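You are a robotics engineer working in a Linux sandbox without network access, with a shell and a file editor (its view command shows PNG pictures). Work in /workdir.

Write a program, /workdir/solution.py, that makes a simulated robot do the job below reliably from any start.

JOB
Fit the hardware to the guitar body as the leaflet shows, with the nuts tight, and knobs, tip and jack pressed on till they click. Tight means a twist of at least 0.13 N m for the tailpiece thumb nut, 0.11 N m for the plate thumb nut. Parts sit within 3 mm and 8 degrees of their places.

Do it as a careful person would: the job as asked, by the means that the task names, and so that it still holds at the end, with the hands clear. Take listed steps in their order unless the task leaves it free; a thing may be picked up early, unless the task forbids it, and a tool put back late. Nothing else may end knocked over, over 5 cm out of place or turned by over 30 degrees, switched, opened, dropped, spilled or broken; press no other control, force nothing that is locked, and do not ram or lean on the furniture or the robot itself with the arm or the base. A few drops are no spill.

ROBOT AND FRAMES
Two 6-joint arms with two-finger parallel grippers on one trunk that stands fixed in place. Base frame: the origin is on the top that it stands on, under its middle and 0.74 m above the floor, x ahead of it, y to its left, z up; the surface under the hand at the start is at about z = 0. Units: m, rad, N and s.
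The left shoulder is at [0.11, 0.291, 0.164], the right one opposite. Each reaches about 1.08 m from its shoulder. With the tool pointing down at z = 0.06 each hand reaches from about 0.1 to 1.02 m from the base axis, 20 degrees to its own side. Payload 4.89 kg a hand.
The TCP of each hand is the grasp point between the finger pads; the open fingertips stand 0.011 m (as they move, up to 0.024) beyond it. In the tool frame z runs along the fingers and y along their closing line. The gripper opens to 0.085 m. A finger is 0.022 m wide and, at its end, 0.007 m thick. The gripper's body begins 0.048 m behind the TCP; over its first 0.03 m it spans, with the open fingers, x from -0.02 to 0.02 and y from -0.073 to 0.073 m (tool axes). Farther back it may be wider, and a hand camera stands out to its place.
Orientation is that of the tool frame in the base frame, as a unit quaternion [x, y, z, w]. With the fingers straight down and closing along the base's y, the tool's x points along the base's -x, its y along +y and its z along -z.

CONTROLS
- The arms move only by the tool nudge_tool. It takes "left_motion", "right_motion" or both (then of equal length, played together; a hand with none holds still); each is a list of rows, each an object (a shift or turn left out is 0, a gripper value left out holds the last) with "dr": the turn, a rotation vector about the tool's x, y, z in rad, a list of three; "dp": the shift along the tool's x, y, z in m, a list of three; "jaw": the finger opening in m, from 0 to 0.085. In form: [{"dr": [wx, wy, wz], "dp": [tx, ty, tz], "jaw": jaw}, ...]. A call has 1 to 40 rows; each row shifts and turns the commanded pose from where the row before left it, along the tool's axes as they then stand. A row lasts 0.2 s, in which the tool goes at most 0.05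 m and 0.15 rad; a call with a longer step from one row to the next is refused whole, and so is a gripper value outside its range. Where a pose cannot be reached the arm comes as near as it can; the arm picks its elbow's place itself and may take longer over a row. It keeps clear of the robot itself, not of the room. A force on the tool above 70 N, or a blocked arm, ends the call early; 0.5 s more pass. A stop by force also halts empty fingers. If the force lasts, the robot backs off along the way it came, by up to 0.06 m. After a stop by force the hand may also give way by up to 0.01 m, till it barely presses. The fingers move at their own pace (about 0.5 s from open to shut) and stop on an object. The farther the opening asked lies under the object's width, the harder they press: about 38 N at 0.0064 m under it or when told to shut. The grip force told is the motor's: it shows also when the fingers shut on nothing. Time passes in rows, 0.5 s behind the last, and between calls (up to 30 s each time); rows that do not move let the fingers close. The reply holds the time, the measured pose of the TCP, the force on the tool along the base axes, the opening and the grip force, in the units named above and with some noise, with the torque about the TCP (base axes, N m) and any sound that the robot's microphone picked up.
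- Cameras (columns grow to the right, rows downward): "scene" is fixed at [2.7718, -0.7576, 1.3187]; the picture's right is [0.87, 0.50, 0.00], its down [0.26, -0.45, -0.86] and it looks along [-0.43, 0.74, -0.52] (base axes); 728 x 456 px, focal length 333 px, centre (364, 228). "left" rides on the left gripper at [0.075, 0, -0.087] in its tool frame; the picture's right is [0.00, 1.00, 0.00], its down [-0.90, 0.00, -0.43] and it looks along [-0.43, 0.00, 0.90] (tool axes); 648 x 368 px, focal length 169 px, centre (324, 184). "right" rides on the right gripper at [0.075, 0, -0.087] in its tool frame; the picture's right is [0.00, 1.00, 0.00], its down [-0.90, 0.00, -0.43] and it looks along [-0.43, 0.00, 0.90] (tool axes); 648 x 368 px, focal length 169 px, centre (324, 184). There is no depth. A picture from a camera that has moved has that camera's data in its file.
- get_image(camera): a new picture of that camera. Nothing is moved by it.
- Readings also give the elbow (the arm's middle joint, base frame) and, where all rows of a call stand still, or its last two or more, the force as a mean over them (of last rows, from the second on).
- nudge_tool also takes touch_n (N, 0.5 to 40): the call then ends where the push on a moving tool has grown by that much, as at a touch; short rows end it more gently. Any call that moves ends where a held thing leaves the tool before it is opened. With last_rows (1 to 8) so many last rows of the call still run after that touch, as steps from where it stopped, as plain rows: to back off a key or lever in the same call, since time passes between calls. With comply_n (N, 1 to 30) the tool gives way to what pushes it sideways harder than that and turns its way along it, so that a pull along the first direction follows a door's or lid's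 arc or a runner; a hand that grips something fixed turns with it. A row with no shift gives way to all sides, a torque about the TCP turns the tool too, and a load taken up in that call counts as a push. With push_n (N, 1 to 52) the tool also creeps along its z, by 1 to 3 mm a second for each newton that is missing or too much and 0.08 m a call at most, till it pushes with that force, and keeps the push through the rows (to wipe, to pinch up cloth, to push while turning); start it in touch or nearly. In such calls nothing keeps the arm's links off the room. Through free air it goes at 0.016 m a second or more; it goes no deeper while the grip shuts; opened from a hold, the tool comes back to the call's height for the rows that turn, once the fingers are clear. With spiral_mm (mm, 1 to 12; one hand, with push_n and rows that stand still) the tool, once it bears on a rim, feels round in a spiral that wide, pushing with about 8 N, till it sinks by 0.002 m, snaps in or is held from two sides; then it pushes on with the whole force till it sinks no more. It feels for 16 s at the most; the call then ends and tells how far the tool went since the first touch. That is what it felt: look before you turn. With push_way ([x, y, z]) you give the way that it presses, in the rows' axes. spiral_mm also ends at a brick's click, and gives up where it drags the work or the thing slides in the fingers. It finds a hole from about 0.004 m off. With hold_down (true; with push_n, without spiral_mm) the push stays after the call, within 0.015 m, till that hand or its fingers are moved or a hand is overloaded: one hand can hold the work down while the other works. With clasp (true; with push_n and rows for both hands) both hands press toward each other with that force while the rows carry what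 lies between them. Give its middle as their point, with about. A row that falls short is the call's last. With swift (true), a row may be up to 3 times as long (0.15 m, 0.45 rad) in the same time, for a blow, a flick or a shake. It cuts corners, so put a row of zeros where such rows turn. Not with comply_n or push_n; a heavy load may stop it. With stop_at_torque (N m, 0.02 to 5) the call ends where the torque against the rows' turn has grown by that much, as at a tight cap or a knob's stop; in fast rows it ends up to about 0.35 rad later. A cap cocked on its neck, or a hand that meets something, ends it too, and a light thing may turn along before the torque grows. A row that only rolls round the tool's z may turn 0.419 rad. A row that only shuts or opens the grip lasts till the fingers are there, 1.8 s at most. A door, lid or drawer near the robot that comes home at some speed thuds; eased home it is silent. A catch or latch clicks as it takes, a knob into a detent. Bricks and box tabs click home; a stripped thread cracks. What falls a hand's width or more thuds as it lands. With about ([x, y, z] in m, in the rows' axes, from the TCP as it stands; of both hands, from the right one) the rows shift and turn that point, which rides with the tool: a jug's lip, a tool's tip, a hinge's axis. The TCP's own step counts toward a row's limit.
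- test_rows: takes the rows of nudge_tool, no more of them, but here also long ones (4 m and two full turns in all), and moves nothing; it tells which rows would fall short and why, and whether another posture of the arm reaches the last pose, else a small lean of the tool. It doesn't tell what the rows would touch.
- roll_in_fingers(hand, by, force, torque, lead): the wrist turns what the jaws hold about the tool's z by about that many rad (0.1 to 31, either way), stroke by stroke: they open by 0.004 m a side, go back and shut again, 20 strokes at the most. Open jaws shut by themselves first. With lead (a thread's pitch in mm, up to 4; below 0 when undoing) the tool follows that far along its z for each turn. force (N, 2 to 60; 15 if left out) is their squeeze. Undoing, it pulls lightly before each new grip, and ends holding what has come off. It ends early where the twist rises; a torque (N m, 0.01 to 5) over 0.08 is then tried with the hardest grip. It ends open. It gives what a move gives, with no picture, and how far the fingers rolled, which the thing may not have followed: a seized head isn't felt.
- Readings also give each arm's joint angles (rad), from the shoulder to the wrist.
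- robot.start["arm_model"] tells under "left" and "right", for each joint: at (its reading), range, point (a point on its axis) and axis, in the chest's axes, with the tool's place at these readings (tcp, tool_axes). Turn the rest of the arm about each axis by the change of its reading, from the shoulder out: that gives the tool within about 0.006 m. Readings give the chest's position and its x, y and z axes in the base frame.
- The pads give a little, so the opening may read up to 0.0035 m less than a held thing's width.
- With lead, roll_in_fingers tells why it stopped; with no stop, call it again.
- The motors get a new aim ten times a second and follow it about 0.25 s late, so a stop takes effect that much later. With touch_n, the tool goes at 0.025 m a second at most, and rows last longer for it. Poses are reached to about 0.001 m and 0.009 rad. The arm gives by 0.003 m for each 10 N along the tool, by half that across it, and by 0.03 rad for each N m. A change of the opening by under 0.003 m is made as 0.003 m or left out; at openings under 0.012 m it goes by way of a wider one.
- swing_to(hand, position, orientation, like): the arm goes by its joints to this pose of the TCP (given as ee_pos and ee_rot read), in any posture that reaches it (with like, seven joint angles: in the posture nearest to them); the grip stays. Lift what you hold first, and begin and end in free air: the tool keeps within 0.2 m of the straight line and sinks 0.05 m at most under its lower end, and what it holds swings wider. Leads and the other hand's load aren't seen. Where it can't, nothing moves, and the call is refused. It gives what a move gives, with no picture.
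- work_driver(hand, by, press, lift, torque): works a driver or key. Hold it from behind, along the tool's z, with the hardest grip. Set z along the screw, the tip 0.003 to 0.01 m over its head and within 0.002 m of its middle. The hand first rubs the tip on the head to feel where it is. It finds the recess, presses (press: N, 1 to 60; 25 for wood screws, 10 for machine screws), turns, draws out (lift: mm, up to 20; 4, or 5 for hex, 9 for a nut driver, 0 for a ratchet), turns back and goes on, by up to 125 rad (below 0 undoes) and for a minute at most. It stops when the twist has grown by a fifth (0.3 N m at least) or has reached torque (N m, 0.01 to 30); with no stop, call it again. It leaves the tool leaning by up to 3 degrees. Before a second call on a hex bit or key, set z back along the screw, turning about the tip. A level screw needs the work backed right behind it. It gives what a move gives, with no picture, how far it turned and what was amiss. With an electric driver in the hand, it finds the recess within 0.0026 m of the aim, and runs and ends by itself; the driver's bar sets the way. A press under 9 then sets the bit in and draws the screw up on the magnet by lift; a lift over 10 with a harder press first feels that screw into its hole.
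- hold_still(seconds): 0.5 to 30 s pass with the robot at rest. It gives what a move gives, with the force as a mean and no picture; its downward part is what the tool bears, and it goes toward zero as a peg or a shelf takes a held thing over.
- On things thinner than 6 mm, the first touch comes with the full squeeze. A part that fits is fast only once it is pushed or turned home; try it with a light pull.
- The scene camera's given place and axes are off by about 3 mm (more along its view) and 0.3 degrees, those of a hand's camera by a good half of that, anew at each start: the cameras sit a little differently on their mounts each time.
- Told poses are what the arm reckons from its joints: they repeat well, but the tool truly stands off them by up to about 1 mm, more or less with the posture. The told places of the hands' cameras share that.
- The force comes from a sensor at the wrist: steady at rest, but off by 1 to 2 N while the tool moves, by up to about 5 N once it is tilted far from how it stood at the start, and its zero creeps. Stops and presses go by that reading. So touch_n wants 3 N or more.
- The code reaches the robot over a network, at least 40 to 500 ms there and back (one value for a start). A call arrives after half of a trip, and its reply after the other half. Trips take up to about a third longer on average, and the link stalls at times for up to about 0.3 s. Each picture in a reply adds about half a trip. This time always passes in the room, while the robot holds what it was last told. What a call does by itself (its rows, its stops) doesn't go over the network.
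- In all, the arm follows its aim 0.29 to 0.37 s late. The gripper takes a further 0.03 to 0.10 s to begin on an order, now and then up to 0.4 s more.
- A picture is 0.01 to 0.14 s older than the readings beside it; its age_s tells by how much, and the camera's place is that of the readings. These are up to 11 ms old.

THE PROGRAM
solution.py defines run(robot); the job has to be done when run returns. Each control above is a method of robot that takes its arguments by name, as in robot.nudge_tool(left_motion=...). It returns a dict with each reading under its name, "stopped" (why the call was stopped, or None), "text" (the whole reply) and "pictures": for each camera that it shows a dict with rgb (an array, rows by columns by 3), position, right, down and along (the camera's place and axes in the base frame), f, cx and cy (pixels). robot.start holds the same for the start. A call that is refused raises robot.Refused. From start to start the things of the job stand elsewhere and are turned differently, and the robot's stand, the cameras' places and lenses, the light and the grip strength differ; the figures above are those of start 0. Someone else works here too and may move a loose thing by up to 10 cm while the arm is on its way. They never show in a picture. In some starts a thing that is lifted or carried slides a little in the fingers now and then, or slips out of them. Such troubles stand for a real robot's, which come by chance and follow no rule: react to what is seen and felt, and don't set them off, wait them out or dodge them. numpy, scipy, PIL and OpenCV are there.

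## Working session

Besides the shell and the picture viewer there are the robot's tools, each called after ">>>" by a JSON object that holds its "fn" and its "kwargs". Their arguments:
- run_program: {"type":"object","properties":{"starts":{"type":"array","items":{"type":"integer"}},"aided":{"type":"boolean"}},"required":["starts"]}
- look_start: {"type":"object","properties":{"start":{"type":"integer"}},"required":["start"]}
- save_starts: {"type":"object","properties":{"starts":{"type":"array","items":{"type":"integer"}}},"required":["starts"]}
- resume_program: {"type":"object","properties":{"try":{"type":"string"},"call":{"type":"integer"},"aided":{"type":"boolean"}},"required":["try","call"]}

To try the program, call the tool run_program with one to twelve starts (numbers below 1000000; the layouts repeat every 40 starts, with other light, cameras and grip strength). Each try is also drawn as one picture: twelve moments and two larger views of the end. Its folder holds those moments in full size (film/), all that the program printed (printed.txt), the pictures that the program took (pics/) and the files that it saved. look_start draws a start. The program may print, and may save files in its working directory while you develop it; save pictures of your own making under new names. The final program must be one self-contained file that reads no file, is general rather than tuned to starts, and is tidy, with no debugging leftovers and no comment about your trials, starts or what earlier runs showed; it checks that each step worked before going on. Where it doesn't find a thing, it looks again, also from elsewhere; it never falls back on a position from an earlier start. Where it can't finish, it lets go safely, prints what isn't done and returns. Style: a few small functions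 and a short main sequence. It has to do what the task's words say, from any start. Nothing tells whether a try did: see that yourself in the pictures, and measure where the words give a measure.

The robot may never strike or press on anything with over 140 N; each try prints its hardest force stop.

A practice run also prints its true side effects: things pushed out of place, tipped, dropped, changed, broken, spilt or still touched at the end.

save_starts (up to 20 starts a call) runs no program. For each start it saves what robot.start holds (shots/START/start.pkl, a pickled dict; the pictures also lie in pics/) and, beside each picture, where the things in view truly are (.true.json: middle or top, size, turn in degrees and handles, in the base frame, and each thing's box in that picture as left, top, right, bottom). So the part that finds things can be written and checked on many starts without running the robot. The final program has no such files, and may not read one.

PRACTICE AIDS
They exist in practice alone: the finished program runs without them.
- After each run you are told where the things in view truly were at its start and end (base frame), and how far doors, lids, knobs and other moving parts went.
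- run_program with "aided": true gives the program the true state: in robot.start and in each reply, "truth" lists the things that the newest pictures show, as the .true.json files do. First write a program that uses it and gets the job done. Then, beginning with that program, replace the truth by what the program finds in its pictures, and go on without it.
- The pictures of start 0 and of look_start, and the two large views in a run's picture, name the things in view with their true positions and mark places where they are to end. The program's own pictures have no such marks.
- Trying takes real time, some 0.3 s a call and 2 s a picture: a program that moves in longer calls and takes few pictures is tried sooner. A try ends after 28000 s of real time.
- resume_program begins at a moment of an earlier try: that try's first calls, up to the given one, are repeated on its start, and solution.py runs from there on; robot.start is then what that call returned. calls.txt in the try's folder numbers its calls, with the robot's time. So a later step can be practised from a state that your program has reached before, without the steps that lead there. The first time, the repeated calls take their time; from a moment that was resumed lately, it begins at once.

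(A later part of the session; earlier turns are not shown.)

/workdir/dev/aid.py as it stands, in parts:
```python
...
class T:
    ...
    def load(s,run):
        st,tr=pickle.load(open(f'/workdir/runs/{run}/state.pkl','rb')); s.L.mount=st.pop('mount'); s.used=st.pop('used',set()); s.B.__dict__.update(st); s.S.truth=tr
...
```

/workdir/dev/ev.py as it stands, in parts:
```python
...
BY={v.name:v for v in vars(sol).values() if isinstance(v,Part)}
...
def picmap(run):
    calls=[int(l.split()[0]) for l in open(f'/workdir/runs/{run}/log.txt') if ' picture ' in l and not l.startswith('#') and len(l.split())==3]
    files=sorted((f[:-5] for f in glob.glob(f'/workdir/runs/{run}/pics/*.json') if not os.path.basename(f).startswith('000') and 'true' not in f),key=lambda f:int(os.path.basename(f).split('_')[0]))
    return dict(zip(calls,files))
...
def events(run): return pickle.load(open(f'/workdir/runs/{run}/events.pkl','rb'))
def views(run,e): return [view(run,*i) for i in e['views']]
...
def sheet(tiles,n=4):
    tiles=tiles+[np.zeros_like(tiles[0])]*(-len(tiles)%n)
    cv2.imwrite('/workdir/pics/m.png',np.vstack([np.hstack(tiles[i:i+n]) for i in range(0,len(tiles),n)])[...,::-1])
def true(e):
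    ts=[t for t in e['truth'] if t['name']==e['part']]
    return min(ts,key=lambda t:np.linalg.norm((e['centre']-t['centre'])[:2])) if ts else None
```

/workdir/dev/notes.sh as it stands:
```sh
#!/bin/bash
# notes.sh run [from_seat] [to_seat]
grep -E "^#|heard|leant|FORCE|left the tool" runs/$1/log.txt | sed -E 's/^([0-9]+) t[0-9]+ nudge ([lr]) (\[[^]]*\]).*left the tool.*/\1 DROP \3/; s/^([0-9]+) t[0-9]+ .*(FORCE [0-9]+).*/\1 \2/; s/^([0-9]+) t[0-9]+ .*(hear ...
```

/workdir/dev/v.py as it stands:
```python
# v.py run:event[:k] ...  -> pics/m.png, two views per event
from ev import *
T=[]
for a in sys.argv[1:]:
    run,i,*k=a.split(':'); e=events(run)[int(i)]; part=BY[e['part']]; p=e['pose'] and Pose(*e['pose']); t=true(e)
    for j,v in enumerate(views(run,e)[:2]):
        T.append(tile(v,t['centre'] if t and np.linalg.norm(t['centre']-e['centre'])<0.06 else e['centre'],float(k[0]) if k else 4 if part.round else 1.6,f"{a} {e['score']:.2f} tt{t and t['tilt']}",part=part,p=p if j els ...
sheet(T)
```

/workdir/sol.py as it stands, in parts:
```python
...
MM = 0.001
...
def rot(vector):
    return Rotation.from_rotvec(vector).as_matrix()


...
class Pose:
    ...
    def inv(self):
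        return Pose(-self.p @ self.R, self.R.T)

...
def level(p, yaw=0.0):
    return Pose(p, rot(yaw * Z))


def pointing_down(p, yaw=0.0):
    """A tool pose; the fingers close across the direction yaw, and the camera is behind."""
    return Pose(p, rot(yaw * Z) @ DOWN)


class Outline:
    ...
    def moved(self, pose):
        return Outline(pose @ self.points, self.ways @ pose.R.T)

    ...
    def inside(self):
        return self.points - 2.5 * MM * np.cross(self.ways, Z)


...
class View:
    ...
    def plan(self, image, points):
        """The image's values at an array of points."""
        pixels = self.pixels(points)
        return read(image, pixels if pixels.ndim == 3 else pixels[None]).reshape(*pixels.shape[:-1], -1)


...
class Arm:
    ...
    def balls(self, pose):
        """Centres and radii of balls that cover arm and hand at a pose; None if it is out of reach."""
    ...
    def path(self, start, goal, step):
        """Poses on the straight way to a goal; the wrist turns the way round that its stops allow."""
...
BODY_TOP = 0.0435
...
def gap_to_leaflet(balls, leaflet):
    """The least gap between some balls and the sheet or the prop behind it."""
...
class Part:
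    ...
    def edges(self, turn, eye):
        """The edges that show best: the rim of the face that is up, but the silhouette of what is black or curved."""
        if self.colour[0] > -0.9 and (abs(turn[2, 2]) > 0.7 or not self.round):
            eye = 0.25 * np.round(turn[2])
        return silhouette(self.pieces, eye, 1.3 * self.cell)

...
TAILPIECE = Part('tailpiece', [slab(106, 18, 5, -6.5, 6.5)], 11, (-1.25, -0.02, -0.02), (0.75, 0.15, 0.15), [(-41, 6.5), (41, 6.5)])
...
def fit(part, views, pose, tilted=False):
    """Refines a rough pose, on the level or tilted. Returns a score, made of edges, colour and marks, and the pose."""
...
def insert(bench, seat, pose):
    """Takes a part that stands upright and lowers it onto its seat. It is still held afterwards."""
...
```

View /workdir/pics/m.png

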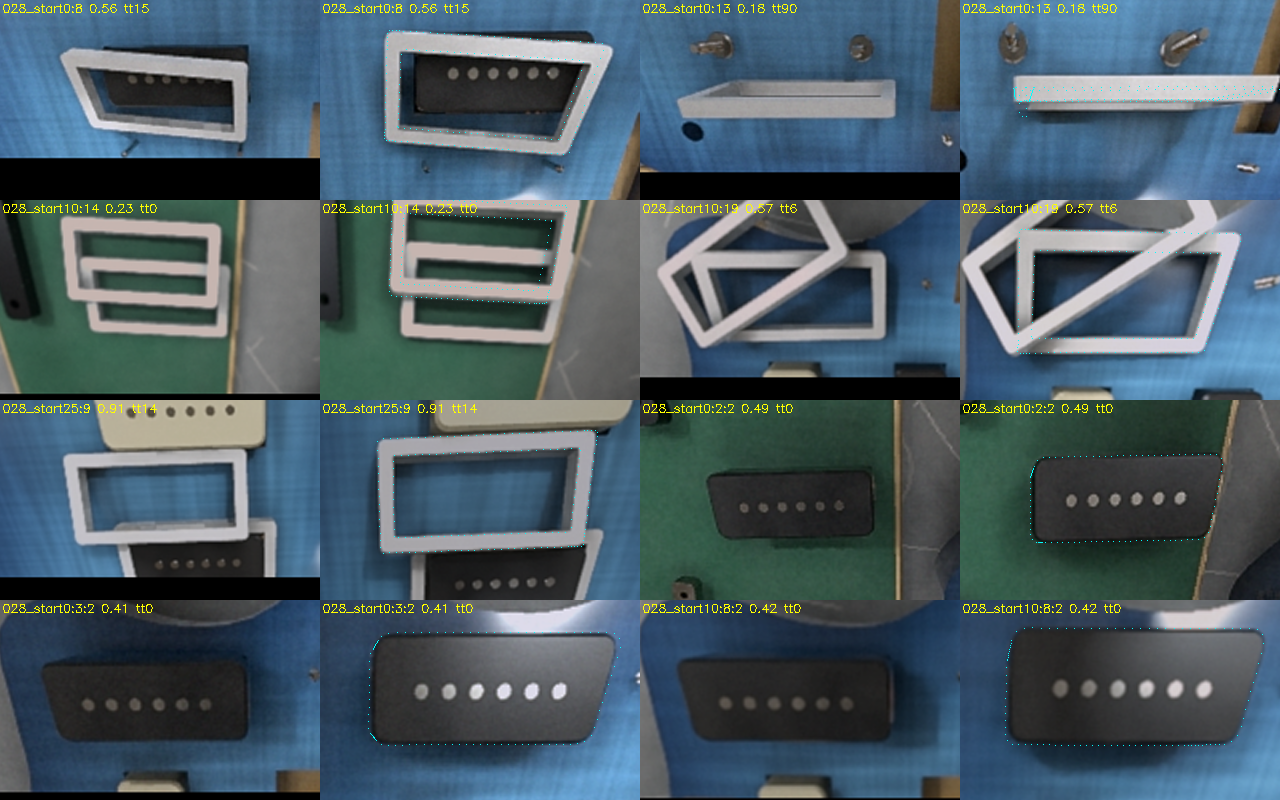

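View /workdir/start0/pics/000_scene.png

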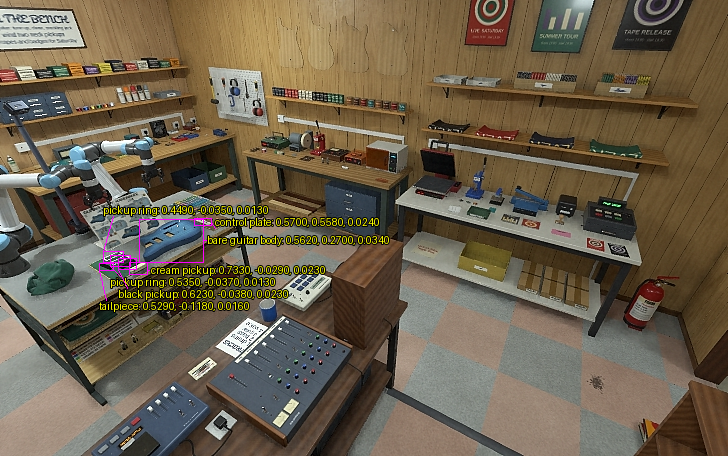

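```bash
cd /workdir/dev && cat fake.py && cat > r1.py <<'E'
from ev import *
class R: start=pickle.load(open('/workdir/shots/0/start.pkl','rb'))
L,Rt=Arm(R,'left'),Arm(R,'right')
places=[level([0.19,y,0]) for y in (0.02,0.08,0.15,0.22,0.3)]
def ok(arm,p,pl,g=0.014):
    b=arm.balls(p); return b is not None and gap_to_leaflet(b,pl)>g
print('rows x, cols y from -0.4 to 1.0 step .05; digit=number of leaflet places; left | right')
for z in (0.03,):
  for x in np.arange(0.3,0.91,0.05):
    print(f'{x:.2f}',*(''.join(str(sum(any(ok(a,pointing_down([x,y,z],w),pl) for w in (0,1.5,-1.5)) for pl in places)) for y in np.arange(-0.4,1.01,0.05)) for a in (L,Rt)))
import glob
for s in range(40):
    try: t=json.load(open(glob.glob(f'/workdir/shots/{s}/pics/*scene.true.json')[0]))
    except Exception as e: continue
    t=t if isinstance(t,list) else t.get('things',t)
    b=[q for q in t if 'body' in q['name']]
    if b: print(s,np.round(b[0].get('centre') or b[0].get('middle'),2)[:2],end=' ')
E
python3 r1.py; python3 - <<'E'
import sys; sys.path.insert(0,'/workdir/dev')
from ev import *
fs=list(picmap('028_start33').items())
ims=[cv2.imread(fs[i][1]+'.png') for i in (1,2,3,5)]
cv2.imwrite('/workdir/pics/m.png',np.vstack([np.hstack([i[:260] for i in ims[:2]]),np.hstack([i[:260] for i in ims[2:]])]))
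E
```

```text
import sys,pickle; sys.path.insert(0,'/workdir')
from devlib import *
class Fake:
    Refused=Exception
    def __init__(s,n=0): s.start=pickle.load(open(f'/workdir/shots/{n}/start.pkl','rb'))
rows x, cols y from -0.4 to 1.0 step .05; digit=number of leaflet places; left | right
0.30 55543211000000110011112222222 05554322100000022000000000000
0.35 55554332110000122211111122222 55554332110000123000000000000
0.40 55555555555555555111111111222 55555555555555555000000000000
0.45 05555555555555555111111111111 55555555555555550000000000000
0.50 00555555555555555111111111111 55555555555555520000000000000
0.55 00055555555555551111111111111 55555555555555300000000000000
0.60 00005555555555511111111111111 55555555555553200000000000000
0.65 00000055555555111111111111111 55555555555432000000000000000
0.70 00000000001111111111111111111 55555555544330000000000000000
0.75 00000000000000011111111111111 55555554443300000000000000000
0.80 00000000000000001111111111100 55555544443000000000000000000
0.85 00000000000000001111111111000 55555544400000000000000000000
0.90 00000000000000001111111100000 55555540000000000000000000000
0 [0.56 0.27] 1 [0.6  0.18] 2 [0.56 0.27] 3 [0.62 0.22] 4 [0.64 0.23] 5 [0.57 0.32] 6 [0.63 0.22] 8 [0.56 0.27] 10 [0.63 0.23] 11 [0.6  0.22] 12 [0.63 0.22] 13 [0.63 0.22] 14 [0.61 0.27] 15 [0.57 0.22] 16 [0.62 0.23] 17 [0.58 0.28] 18 [0.57 0.22] 19 [0.62 0.22] 21 [0.57 0.17] 22 [0.62 0.22] 23 [0.58 0.28] 24 [0.62 0.17] 25 [0.57 0.33] 26 [0.56 0.27] 27 [0.57 0.22] 28 [0.6  0.18] 29 [0.63 0.22] 30 [0.61 0.23] 31 [0.62 0.17] 32 [0.62 0.22] 33 [0.57 0.17] 34 [0.55 0.27] 35 [0.62 0.27] 36 [0.59 0.27] 37 [0.58 0.32] 38 [0.62 0.33] 39 [0.57 0.28] 
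```

View /workdir/pics/m.png

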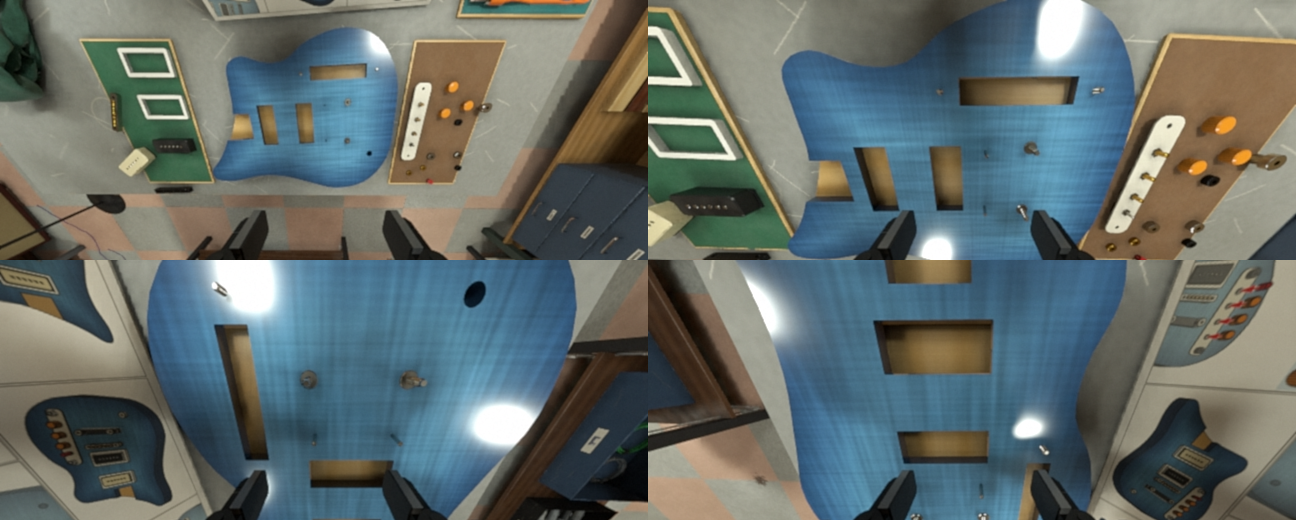

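```bash
cd /workdir && bash dev/notes.sh 028_start33 4 17 | cut -c1-900; grep -E "roll_|stop_at" runs/028_start33/log.txt | cut -c1-260 | head -8
```

```text
===== 4 bridge collar t411|219 leaflet [214 228] -> [178 20]|231 survey [0.56 0.55] 6|235 see 8 0.92 /0.59 [683 511 13] tilt 0 [0.76 0.91 5.12] err [-0.4 0.3 0] tt 0|237 measure [-0.2 -0.2 0] [1 0.8 5.21] err [-0.6 0.2 0] tt 0|240 touch [0.6 0.5 0.1]|242 grasped left w 14.0|247 touch [0.3 -0.2 0.2]|247 landed|253 touch [0.2 0.4 -0.1]
===== 5 bridge collar t492|258 see 9 0.93 /0.59 [698 476 13] tilt 0 [0.72 0.96 5.12] err [-0.5 0.4 0] tt 0|260 measure [-0.4 0.2 0] [0.9 0.78 4.97] err [-0.8 0.6 0] tt 0|263 touch [0.4 -0.4 0.4]|265 grasped left w 14.8|271 touch [0.5 -0.7 0]|271 landed|277 touch [0.2 0 -0.4]
===== 6 tailpiece t536|283 see 10 0.49 /0.49 [757 -205 9] tilt 90 [0.7 0.85 0.5] err [-1.3 -0.1 -0] tt 90|286 touch [0.3 -0.4 0.9]|288 grasped right w 12.8|290 touch [0.2 0.5 1]|292 relaid|297 see 11 0.34 /0.26 [480 117 50] tilt 87 [0.72 0.64 0.5] err [-1.7 -1.1 -3] tt 90|300 touch [-0.1 0.1 -0.1]|302 grasped left w 13.2|304 touch [0.7 -0.2 0.8]|308 relaid|312 see 12 0.43 /0.41 [554 360 52] tilt 90 [0.81 0.64 0.5] err [0 0 -0.5] tt 90|315 touch [-0.3 -0 0.2]|317 grasped left w 13.2|319 touch [0.4 0.7 0.8]|323 relaid|327 see 13 0.59 /0.48 [553 374 48] tilt 1 [0.69 0.74 3.89] err [-0 0.2 -2.4] tt 180|329 measure [-0.7 -0.2 2.4] [0.83 0.88 3.34] err [-0.7 -0.1 -0] tt 180|332 touch [0.7 -0 0.3]|334 grasped left w 18.0|339 touch [-0 0.1 -0.2]|339 landed|345 touch [-0.1 0.6 -0.5]
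===== 7 guitar bridge t668|351 see 14 0.79 /0.56 [546 -259 13] tilt 1 [0.8 0.92 2.29] err [-1.1 -0.2 -3.4] tt 0|354 touch [-0.4 -0.5 1]|356 grasped right w 14.0|358 touch [-0.9 0.5 -1.4]|360 relaid|365 see 15 0.63 /0.43 [480 119 50] tilt 0 [0.67 0.78 2.5] err [-1.4 0.2 -0.5] tt 0|367 measure [-0 0.1 0] [1 0.79 2.53] err [-1.4 0.3 -0.5] tt 0|370 touch [0.2 -0.2 -0.3]|372 grasped left w 14.0|377 touch [0.4 -0.5 0.1]|377 landed|383 touch [-0.2 -0 -0.3]
===== 8 tailpiece thumb nut t743|388 see 16 1.18 /0.79 [646 593 14] tilt 0 [0.92 0.96 5.32] err [-0.3 0.7 -0.5] tt 0|390 measure [-0.4 -0.3 0] [0.94 0.91 5.87] err [-0.7 0.4 -0.5] tt 0|393 touch [0.1 0.1 0.1]|395 grasped left w 18.4|404 touch [-0.1 -0.2 0.2]|404 landed|418 touch [-0 0.2 -0.6]
===== 9 tailpiece thumb nut t945|423 see 17 1.21 /0.62 [649 522 14] tilt 0 [0.93 0.97 5.27] err [-0.5 0.4 -0.5] tt 0|425 measure [-0.2 -0.2 0] [0.92 0.94 6.28] err [-0.7 0.1 -0.5] tt 0|428 touch [0.2 -0.2 -0.2]|430 grasped left w 18.8|436 touch [-0.2 -0.3 0.3]|436 landed|450 touch [-0.3 0.4 -0.5]
===== 10 barrel jack t1152|455 see 18 0.99 /0.34 [532 609 19] tilt 0 [0.78 0.94 5.81] err [-0.5 0.1 -1] tt 0|457 measure [-0 0.4 -0] [0.72 0.94 5.22] err [-0.5 0.5 -1] tt 0|460 touch [0.4 -0.3 -0.7]|462 grasped left w 20.8|472 touch [-0.2 -0.3 5]|473 spiral 10 [-2.2 1.8 -8.6] |473 landed|477 body moved [-0.3 1.2] 0.35|479 touch [0.8 -0.2 1.9]|480 heard: snap'|480 push 15 [-0.2 -0.3 -2.5] SNAP|485 touch [-0.6 0.3 -0.6]
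===== 11 control plate t1216|490 see 19 0.66 /0.31 [569 457 25] tilt 12 [0.73 0.82 2.71] err [-0.7 -1.3 1.1] tt 0|492 measure [0 0.8 -1.1] [0.59 0.92 3.44] err [-0.7 -0.5 0] tt 0|495 touch [0.4 0.2 0.1]|497 grasped left w 34.0|502 touch [0 0.1 -0.3]|502 landed|506 body moved [1 0.1] -0.14|508 touch [0.3 0.2 -0.1]
===== 12 plate thumb nut t1258|513 see 20 0.60 /0.36 [682 606 14] tilt 0 [0.67 0.7 3.64] err [-0.2 0.5 -0] tt 0|515 measure [-0.1 0.5 0] [0.55 0.79 3.01] err [-0.3 1.1 -0] tt 0|518 touch [-0.2 0.4 0]|520 grasped left w 14.8|530 touch [-0.2 -0.3 3.8]|531 spiral 10 [-0.2 -0.7 -4] |531 landed|543 body moved [-0.8 1] -0.22|545 touch [0.2 -0.5 -0.4]
===== 13 plate thumb nut t1465|550 see 21 0.51 /0.29 [565 565 14] tilt 0 [0.63 0.62 3.99] err [-0.1 -0.1 -0] tt 0|552 measure [0.1 -0.3 0] [0.52 0.97 2.97] err [-0 -0.4 -0] tt 0|555 touch [0.3 0.2 -0.8]|557 grasped left w 14.8|562 touch [0.2 -0.6 2.5]|563 spiral 10 [-0.1 -1.1 -2.9] |563 landed|577 touch [0 -0.1 -0.4]
===== 14 switch tip t1662|582 see 22 0.59 /0.56 [721 539 15] tilt 90 [0.87 0.82 0.5] err [-1.3 -1.1 -0.3] tt 90|586 see 23 0.86 /0.75 [721 540 15] tilt 90 [0.89 0.78 2.8] err [-0.6 0.3 -0.3] tt 90|589 touch [-0.2 -0.3 0.1]|591 grasped left w 11.6|593 touch [-0.6 0.6 1.1]|595 relaid|599 see 24 0.74 /0.41 [551 370 52] tilt 0 [0.93 0.96 0.5] |601 measure [0.1 -0.3 0] [1 0.77 0.5] |604 touch [0.3 0.1 -0.2]|606 grasped left w 11.6|612 touch [-0.1 -0.3 0.3]|612 landed|618 touch [0.1 0.8 5.8]|619 push 15 [0.6 -0.2 -2.3] |620 heard: snap'|620 push 25 [0.4 0.1 -4.3] SNAP|625 touch [-0.2 -0.3 -0.3]
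===== 15 guitar knob t1752|630 see 25 0.63 /0.25 [527 569 18] tilt 0 [0.9 0.84 0.5] err [-0.6 0.2 -0.5] tt 0|632 measure [0.3 0.2 0] [0.9 0.85 0.5] err [-0.3 0.3 -0.5] tt 0|635 touch [0.5 -0.2 -0.3]|637 grasped left w 19.6|649 touch [0.3 -0.6 0]|649 landed|655 touch [-0.2 -0.3 1]|656 push 15 [0.3 -0.1 -0.4] |657 heard: snap'|657 push 25 [0.1 -0.1 -1.1] SNAP|662 touch [-0.1 0.5 -0.2]
===== 16 guitar knob t1818|667 see 26 0.67 /0.26 [544 522 18] tilt 0 [0.95 0.85 0.5] err [-0.4 0.2 -0.5] tt 0|669 measure [-0.1 -0.1 0] [0.92 0.88 0.5] err [-0.5 0.1 -0.5] tt 0|672 touch [-0 0.3 -0.3]|674 grasped left w 20.0|684 touch [-0.4 -0.8 9.5]|685 spiral 10 [0.5 -1.1 -9.2] |685 landed|691 touch [-0.2 0.3 1]|692 push 15 [0.3 0.1 -0.3] |693 heard: snap'|693 push 25 [0.2 0.1 -1] SNAP|698 touch [-0.5 0.6 -0.3]
===== 17 guitar knob t1887|703 see 27 0.65 /0.26 [490 522 18] tilt 0 [0.9 0.86 0.5] err [-0.5 0 -0.5] tt 0|705 measure [0.2 0.1 0] [0.92 0.88 0.5] err [-0.3 0.2 -0.5] tt 0|708 touch [0.1 0.2 -0.1]|710 grasped left w 20.0|723 touch [0.2 -0.6 0.2]|723 landed|729 touch [0 0.1 0.9]|730 heard: snap'|730 push 15 [-0.2 -0.4 -1.4] SNAP|735 touch [-0.1 -0.1 -0.1]|737 let go|747 leaflet [178 20] -> [208 228]|
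405 t838 roll_ l [603.  293.7  90.5] -147.0 [-0.4 -0.7] f [-0.1  0.5 -0.7] tq [-0.09 -0.01 -0.03] w27.6 g0 {'by': 31, 'torque': 0.2, 'lead': 0.8}  ['fingers rolled: 18.326', 'strokes: 7']
407 t899 roll_ l [603.1 293.6  87.2] -147.1 [-0.1 -0.5] f [-0.7  0.8 -0.6] tq [-0.12 -0.1  -0.03] w27.6 g0 {'by': 31, 'torque': 0.2, 'lead': 0.8}  ['fingers rolled: 15.708', 'strokes: 6']
409 t932 roll_ l [603.1 293.3  88.9] -5.6 f [-0.4  0.2 -0.6] tq [-0.04 -0.04 -0.04] w26.8 g0 {'by': 31, 'torque': 0.2, 'lead': 0.8} the twist at the wrist rose to the torque asked for ['fingers rolled: 3.508', 'strokes: 4', 'stopped: the twist at the wrist ros
412 t936 nudge l [603.2 293.4  90. ] -6.2 f [-0.1  0.3 -0.3] w17.6 g38 {'stop_at_torque': 0.15} stopped in row 2 (left hand): the torque grew by the amount asked; the commanded pose is now the measured one 
437 t1034 roll_ l [521.1 290.   93.5] -147.0 [-0.5  0.2] f [-0.4  0.5 -0.3] tq [-0.09 -0.05 -0.03] w28.8 g0 {'by': 31, 'torque': 0.2, 'lead': 0.8}  ['fingers rolled: 18.326', 'strokes: 7']
439 t1095 roll_ l [520.9 289.7  90.7] -147.3 f [-0.2  0.7 -0.9] tq [-0.13 -0.01 -0.03] w28.8 g0 {'by': 31, 'torque': 0.2, 'lead': 0.8}  ['fingers rolled: 15.708', 'strokes: 6']
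441 t1139 roll_ l [520.8 289.3  89.5] 3.4 [ 0.5 -0.2] f [-0.8  0.5 -0.8] tq [-0.08 -0.09 -0.03] w28.8 g0 {'by': 31, 'torque': 0.2, 'lead': 0.8} the twist at the wrist rose to the torque asked for ['fingers rolled: 6.318', 'strokes: 5', 'stopped: the twist at t
444 t1143 nudge l [520.8 289.5  89.5] 1.6 f [-0.6  0.6 -1.3] w17.6 g39 {'stop_at_torque': 0.15} stopped in row 3 (left hand): the torque grew by the amount asked; the commanded pose is now the measured one 
```

```bash
cd /workdir/dev && cat e3.py data.py && python3 v.py 028_start33:10:2.4 028_start33:11:2 028_start33:12:2 028_start33:13:2 028_start33:19:1.1 028_start33:20 028_start33:16 028_start33:8
```

```text
import sys; sys.path.insert(0,'/workdir/dev')
from data import *
import time,warnings; warnings.simplefilter('ignore')
BY={p.name:p for p in PARTS}
def pairs(d,names):
    vs=[v for v in d['views'] if v.tag.startswith('close')]
    for a,b in zip(vs[::2],vs[1::2]):
        part=BY[a.tag[6:]]
        if names and part not in names: continue
        mid=(a.camera.p+b.camera.p)/2
        ts=[t for v in (a,b) for t in v.truth if t['name']==part.name] or d['truth'][part.name]
        t=min(ts,key=lambda t:np.linalg.norm((mid-t['centre'])[:2]))
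        if np.linalg.norm((mid-t['centre'])[:2])<0.03: yield part,[a,b]+[v for v in d['views'] if v.tag=='more '+part.name][:2],t
def tile(part,v,p,txt,size=160):
    c=v.pixels(p.p); k=size/160*(4 if part.round else 1.6 if part is not PLATE else 0.8)
    im=cv2.warpAffine(np.clip(v.rgb,0,255).astype(np.uint8),np.float32([[k,0,-k*c[0]+size/2],[0,k,-k*c[1]+size/2]]),(size,size),flags=cv2.INTER_CUBIC)
    for q in (v.pixels(part.edges(p.R,p.inv()@v.camera.p).moved(p).points)-c)*k+size/2: cv2.circle(im,tuple(np.round(q).astype(int)),0,(0,255,255),1)
    for q in (v.pixels(p@part.marks)-c)*k+size/2: cv2.circle(im,tuple(np.round(q).astype(int)),1,(0,255,0),1)
    cv2.putText(im,txt,(2,12),0,0.4,(255,255,0),1); return im
def sheet(tiles,n=10):
    tiles=tiles+[np.zeros_like(tiles[0])]*(-len(tiles)%n)
    cv2.imwrite('/workdir/pics/m.png',np.vstack([np.hstack(tiles[i:i+n]) for i in range(0,len(tiles),n)])[...,::-1])
if __name__=='__main__':
  names=[globals()[a] for a in sys.argv[1:]]; res={}; off={}; tiles=[]
  for f in NEW:
    d=prep(f)
    for part,vs,t in pairs(d,names):
        c=np.array(t['centre']); sc,p=recognise(part,vs,c+[0.003,-0.002,0],(0,0.009))
        if not p: print('NONE',f,part.name); continue
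        sh,li,mk=p.why; tilt=np.degrees(np.arccos(np.clip(p.R[2,2],-1,1))); tt=t['tilt']
        other=max([s for s,q in recognise.all if q.R[:,2]@p.R[:,2]<0.7 or (part is PLATE and q.R[:,0]@p.R[:,0]<0)],default=0)
        e=(p.p-c)*1e3; off.setdefault((f,vs[0].hand),[]).append(e)
        res.setdefault(part.name,[]).append([*e,tilt-tt,sh,li,mk,sc,sc/(other+1e-3),(f,vs[0].hand)])
        if np.abs(e).max()>(3 if vs[0].hand=='left' else 5) or abs(tilt-tt)>7 or len(names)==1 or sc<1.1*other:
            print(f[4:],part.name,e.round(1),'tilt',round(tilt),t['tilt'],'share %.2f like %.2f mark %.2f'%(sh,li,mk),'score %.2f/%.2f'%(sc,other))
            tiles+=[tile(part,v,p,f'{f[9:]} {sh:.2f} {li:.2f}') for v in vs[:2]]
  for k,r in res.items():
    r=np.array([[*(np.array(x[:3])-np.median(off[x[-1]],0)*[1,1,0]),*x[3:-1]] for x in r]); print(f'{k:20s}',len(r),'med',np.median(r,0).round(2),'sd',(1.48*np.median(abs(r-np.median(r,0)),0))[:4].round(2),'min',r[:,4:].min(0).round(2))
  if tiles: sheet(tiles[:70])
import sys; sys.path.insert(0,'/workdir')
from devlib import *
import glob,os
PARTS=[v for v in vars(sol).values() if isinstance(v,Part)]
ALL=sum(CAVITIES.values(),BODY_OUTLINE)
def prep(f):
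    """views (calibrated, balanced) with tags, truth"""
    d=pickle.load(open(f'/workdir/runs/{f}/data.pkl','rb')); sh=d['shots']; one=np.ones(3)
    c=f'/workdir/runs/{f}/cal.pkl'
    if not os.path.exists(c):
        i=[k for k,s in enumerate(sh) if s['hand']=='left' and abs(s['p'][2]-0.36)<0.01][0]
        v0=View(sh[i],Pose(),one); body=spot_body(v0,ALL)
        body,share,mount=match([View(s,Pose(),one) for s in sh[i+1:i+7]],blueness,lambda e:ALL,body,SLIDE,(7,4,2,2),12,(0.002,0.002,0.003,0.004,0.004,0.004))
        bal={}
        w=[View(s,Pose(),one) for s in sh if s['name']=='white'] or [View(s,Pose(),one) for s in sh if s['hand']=='right' and s['p'][2]>0.18]
        for h,vs in (('left',[v0]),('right',w)):
            if vs: bal[h]=white_balance(vs[0])
        pickle.dump(((body.p,body.R),share,(mount.p,mount.R),bal),open(c,'wb'))
    body,share,mount,bal=pickle.load(open(c,'rb')); body,mount=Pose(*body),Pose(*mount)
    views=[]
    for s in sh:
        if s['hand'] in bal:
            v=View(s,mount if s['hand']=='left' else Pose(),bal[s['hand']]); v.tag=s['name']; v.truth=s['truth']; v.hand=s['hand']; v.tcp=s['p']; views.append(v)
    return dict(name=f,body=body,share=share,views=views,truth=d['truth'],bal=bal,mount=mount)
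NEW=sorted(os.path.basename(p) for p in glob.glob('/workdir/runs/02[789]_*') if os.path.exists(p+'/data.pkl'))
```

View /workdir/pics/m.png

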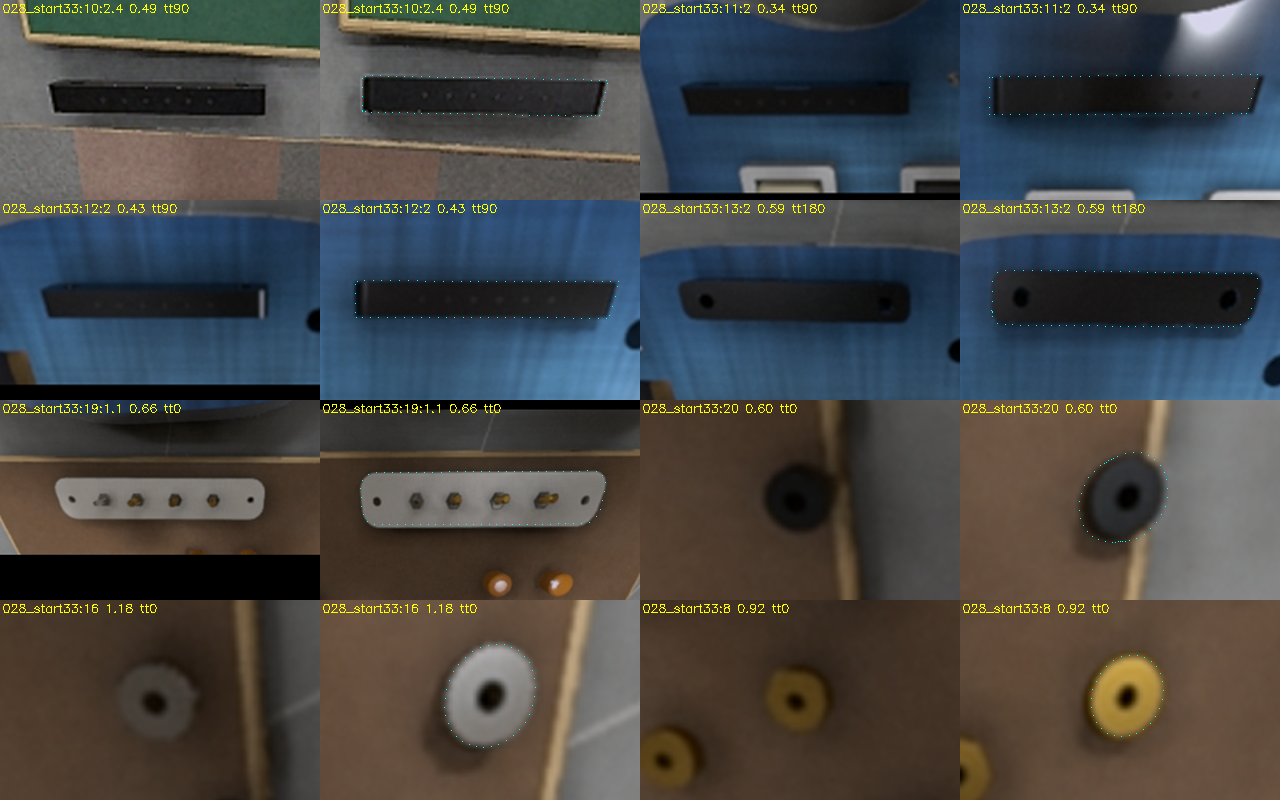

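```bash
cd /workdir/dev && cat > t8.py <<'E'
from ev import *
run='028_start33'; T=[]
for i in (10,11,12):
    e=events(run)[i]; p=Pose(*e['pose']); s=np.sign(p.R[2,1]); t=true(e)
    floor=0 if i==10 else BODY_TOP
    p=Pose([*p.p[:2],floor+0.009],level(0*Z,p.yaw).R@rot(s*np.pi/2*X))
    vs=views(run,e); sc,p=fit(TAILPIECE,vs,p)
    print(i,round(sc,2),p.R[:,2].round(2),t)
    for v in vs:
        xs,zs=np.arange(-60,60,0.2),np.arange(-12,12,0.2)
        P=np.stack(np.meshgrid(zs,xs,indexing='ij'),-1); P=np.stack([P[...,1],0*P[...,0]+9*s,P[...,0]],-1)*MM
        im=np.clip(np.nan_to_num(v.plan(v.rgb,p@P))*2.5,0,255).astype(np.uint8)
        for z in (-6.5,0,6.5): cv2.line(im,(0,int((z+12)*5)),(25,int((z+12)*5)),(255,0,0)); cv2.line(im,(575,int((z+12)*5)),(600,int((z+12)*5)),(255,0,0))
        T.append(im)
sheet(T,2)
import glob
for name in ('black pickup','tailpiece','plate thumb nut'):
  for run in [os.path.basename(r) for r in glob.glob('/workdir/runs/028*')]:
    for e in events(run):
        if e['part']==name and e['score']>0.33:
            p=Pose(*e['pose']); part=BY[name]
            c=np.vstack([v.plan(v.colours,part.edges(p.R,p.inv()@v.camera.p).moved(p).inside()) for v in views(run,e)])
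            print(name[:6],run[9:],np.nanpercentile(c,[10,50,90],axis=0).T.round(2).tolist())
E
python3 t8.py | cut -c1-330
```

```text
10 0.49 [-1.   -0.03  0.  ] {'name': 'tailpiece', 'centre': [0.758, -0.205, 0.009], 'size': [0.018, 0.106, 0.013], 'yaw': 94.0, 'tilt': 90, 'foot_top_z': [0.0, 0.018]}
11 0.25 [-1.   -0.04  0.  ] {'name': 'tailpiece', 'centre': [0.482, 0.118, 0.053], 'size': [0.018, 0.106, 0.013], 'yaw': 2.0, 'tilt': 90, 'foot_top_z': [0.044, 0.062]}
12 0.44 [ 0.04 -1.    0.  ] {'name': 'tailpiece', 'centre': [0.554, 0.36, 0.053], 'size': [0.018, 0.106, 0.013], 'yaw': -87.0, 'tilt': 90, 'foot_top_z': [0.044, 0.062]}
black  33 [[-1.4, -0.95, -0.57], [-0.34, -0.04, 0.01], [-0.02, 0.03, 0.17]]
black  33 [[-1.33, -1.09, -0.81], [-0.31, -0.01, 0.03], [-0.23, -0.02, 0.02]]
black  1 [[-1.13, -0.94, -0.43], [-0.33, -0.02, 0.02], [-0.03, 0.0, 0.14]]
black  1 [[-1.25, -1.0, -0.63], [-0.39, -0.01, 0.03], [-0.31, -0.04, 0.01]]
black  25 [[-1.27, -1.07, -0.73], [-0.27, -0.03, 0.03], [-0.0, 0.04, 0.17]]
black  25 [[-1.11, -0.88, -0.44], [-0.43, -0.04, 0.01], [-0.32, -0.06, -0.01]]
black  5 [[-1.21, -1.04, -0.82], [-0.33, -0.04, 0.02], [0.01, 0.05, 0.18]]
black  5 [[-1.28, -1.01, -0.27], [-0.42, -0.02, 0.01], [-0.3, -0.05, -0.0]]
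black  0 [[-1.28, -1.04, -0.72], [-0.32, -0.03, 0.01], [-0.02, 0.03, 0.15]]
black  0 [[-1.3, -0.98, -0.15], [-0.42, -0.03, 0.02], [-0.31, -0.05, 0.01]]
black  0 [[-1.26, -0.98, -0.31], [-0.43, -0.02, 0.02], [-0.32, -0.04, 0.01]]
black  10 [[-1.21, -1.06, -0.74], [-0.36, -0.05, -0.0], [-0.01, 0.02, 0.15]]
black  10 [[-1.32, -1.14, -0.88], [-0.33, -0.03, 0.01], [-0.01, 0.01, 0.14]]
black  10 [[-1.24, -1.13, -0.91], [-0.27, -0.04, -0.0], [-0.02, 0.01, 0.12]]
black  10 [[-1.22, -1.01, -0.39], [-0.3, -0.02, 0.02], [-0.24, -0.03, 0.01]]
black  10 [[-1.16, -0.98, -0.75], [-0.35, -0.03, 0.01], [-0.26, -0.04, 0.01]]
black  10 [[-1.16, -0.98, -0.59], [-0.34, -0.08, 0.01], [-0.26, -0.08, 0.0]]
tailpi 33 [[-1.6, -1.14, -0.75], [-0.01, 0.02, 0.06], [-0.04, 0.01, 0.09]]
tailpi 33 [[-1.69, -1.43, -0.83], [-0.46, 0.0, 0.04], [-0.32, -0.05, 0.02]]
tailpi 33 [[-1.48, -1.3, -0.92], [-0.41, -0.04, 0.04], [-0.29, -0.08, -0.01]]
tailpi 33 [[-1.62, -1.33, -1.0], [-0.23, -0.01, 0.02], [-0.22, -0.05, -0.0]]
tailpi 5 [[-1.24, -0.98, -0.43], [-0.03, -0.01, 0.04], [-0.06, -0.02, 0.02]]
tailpi 5 [[-1.43, -1.27, -0.42], [-0.29, -0.03, 0.0], [-0.24, -0.08, -0.0]]
plate  33 [[-1.7, -1.2, -0.79], [-0.01, 0.08, 0.18], [-0.02, 0.08, 0.25]]
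plate  33 [[-1.92, -1.39, -0.65], [-0.01, 0.12, 0.2], [-0.07, 0.1, 0.2]]
```

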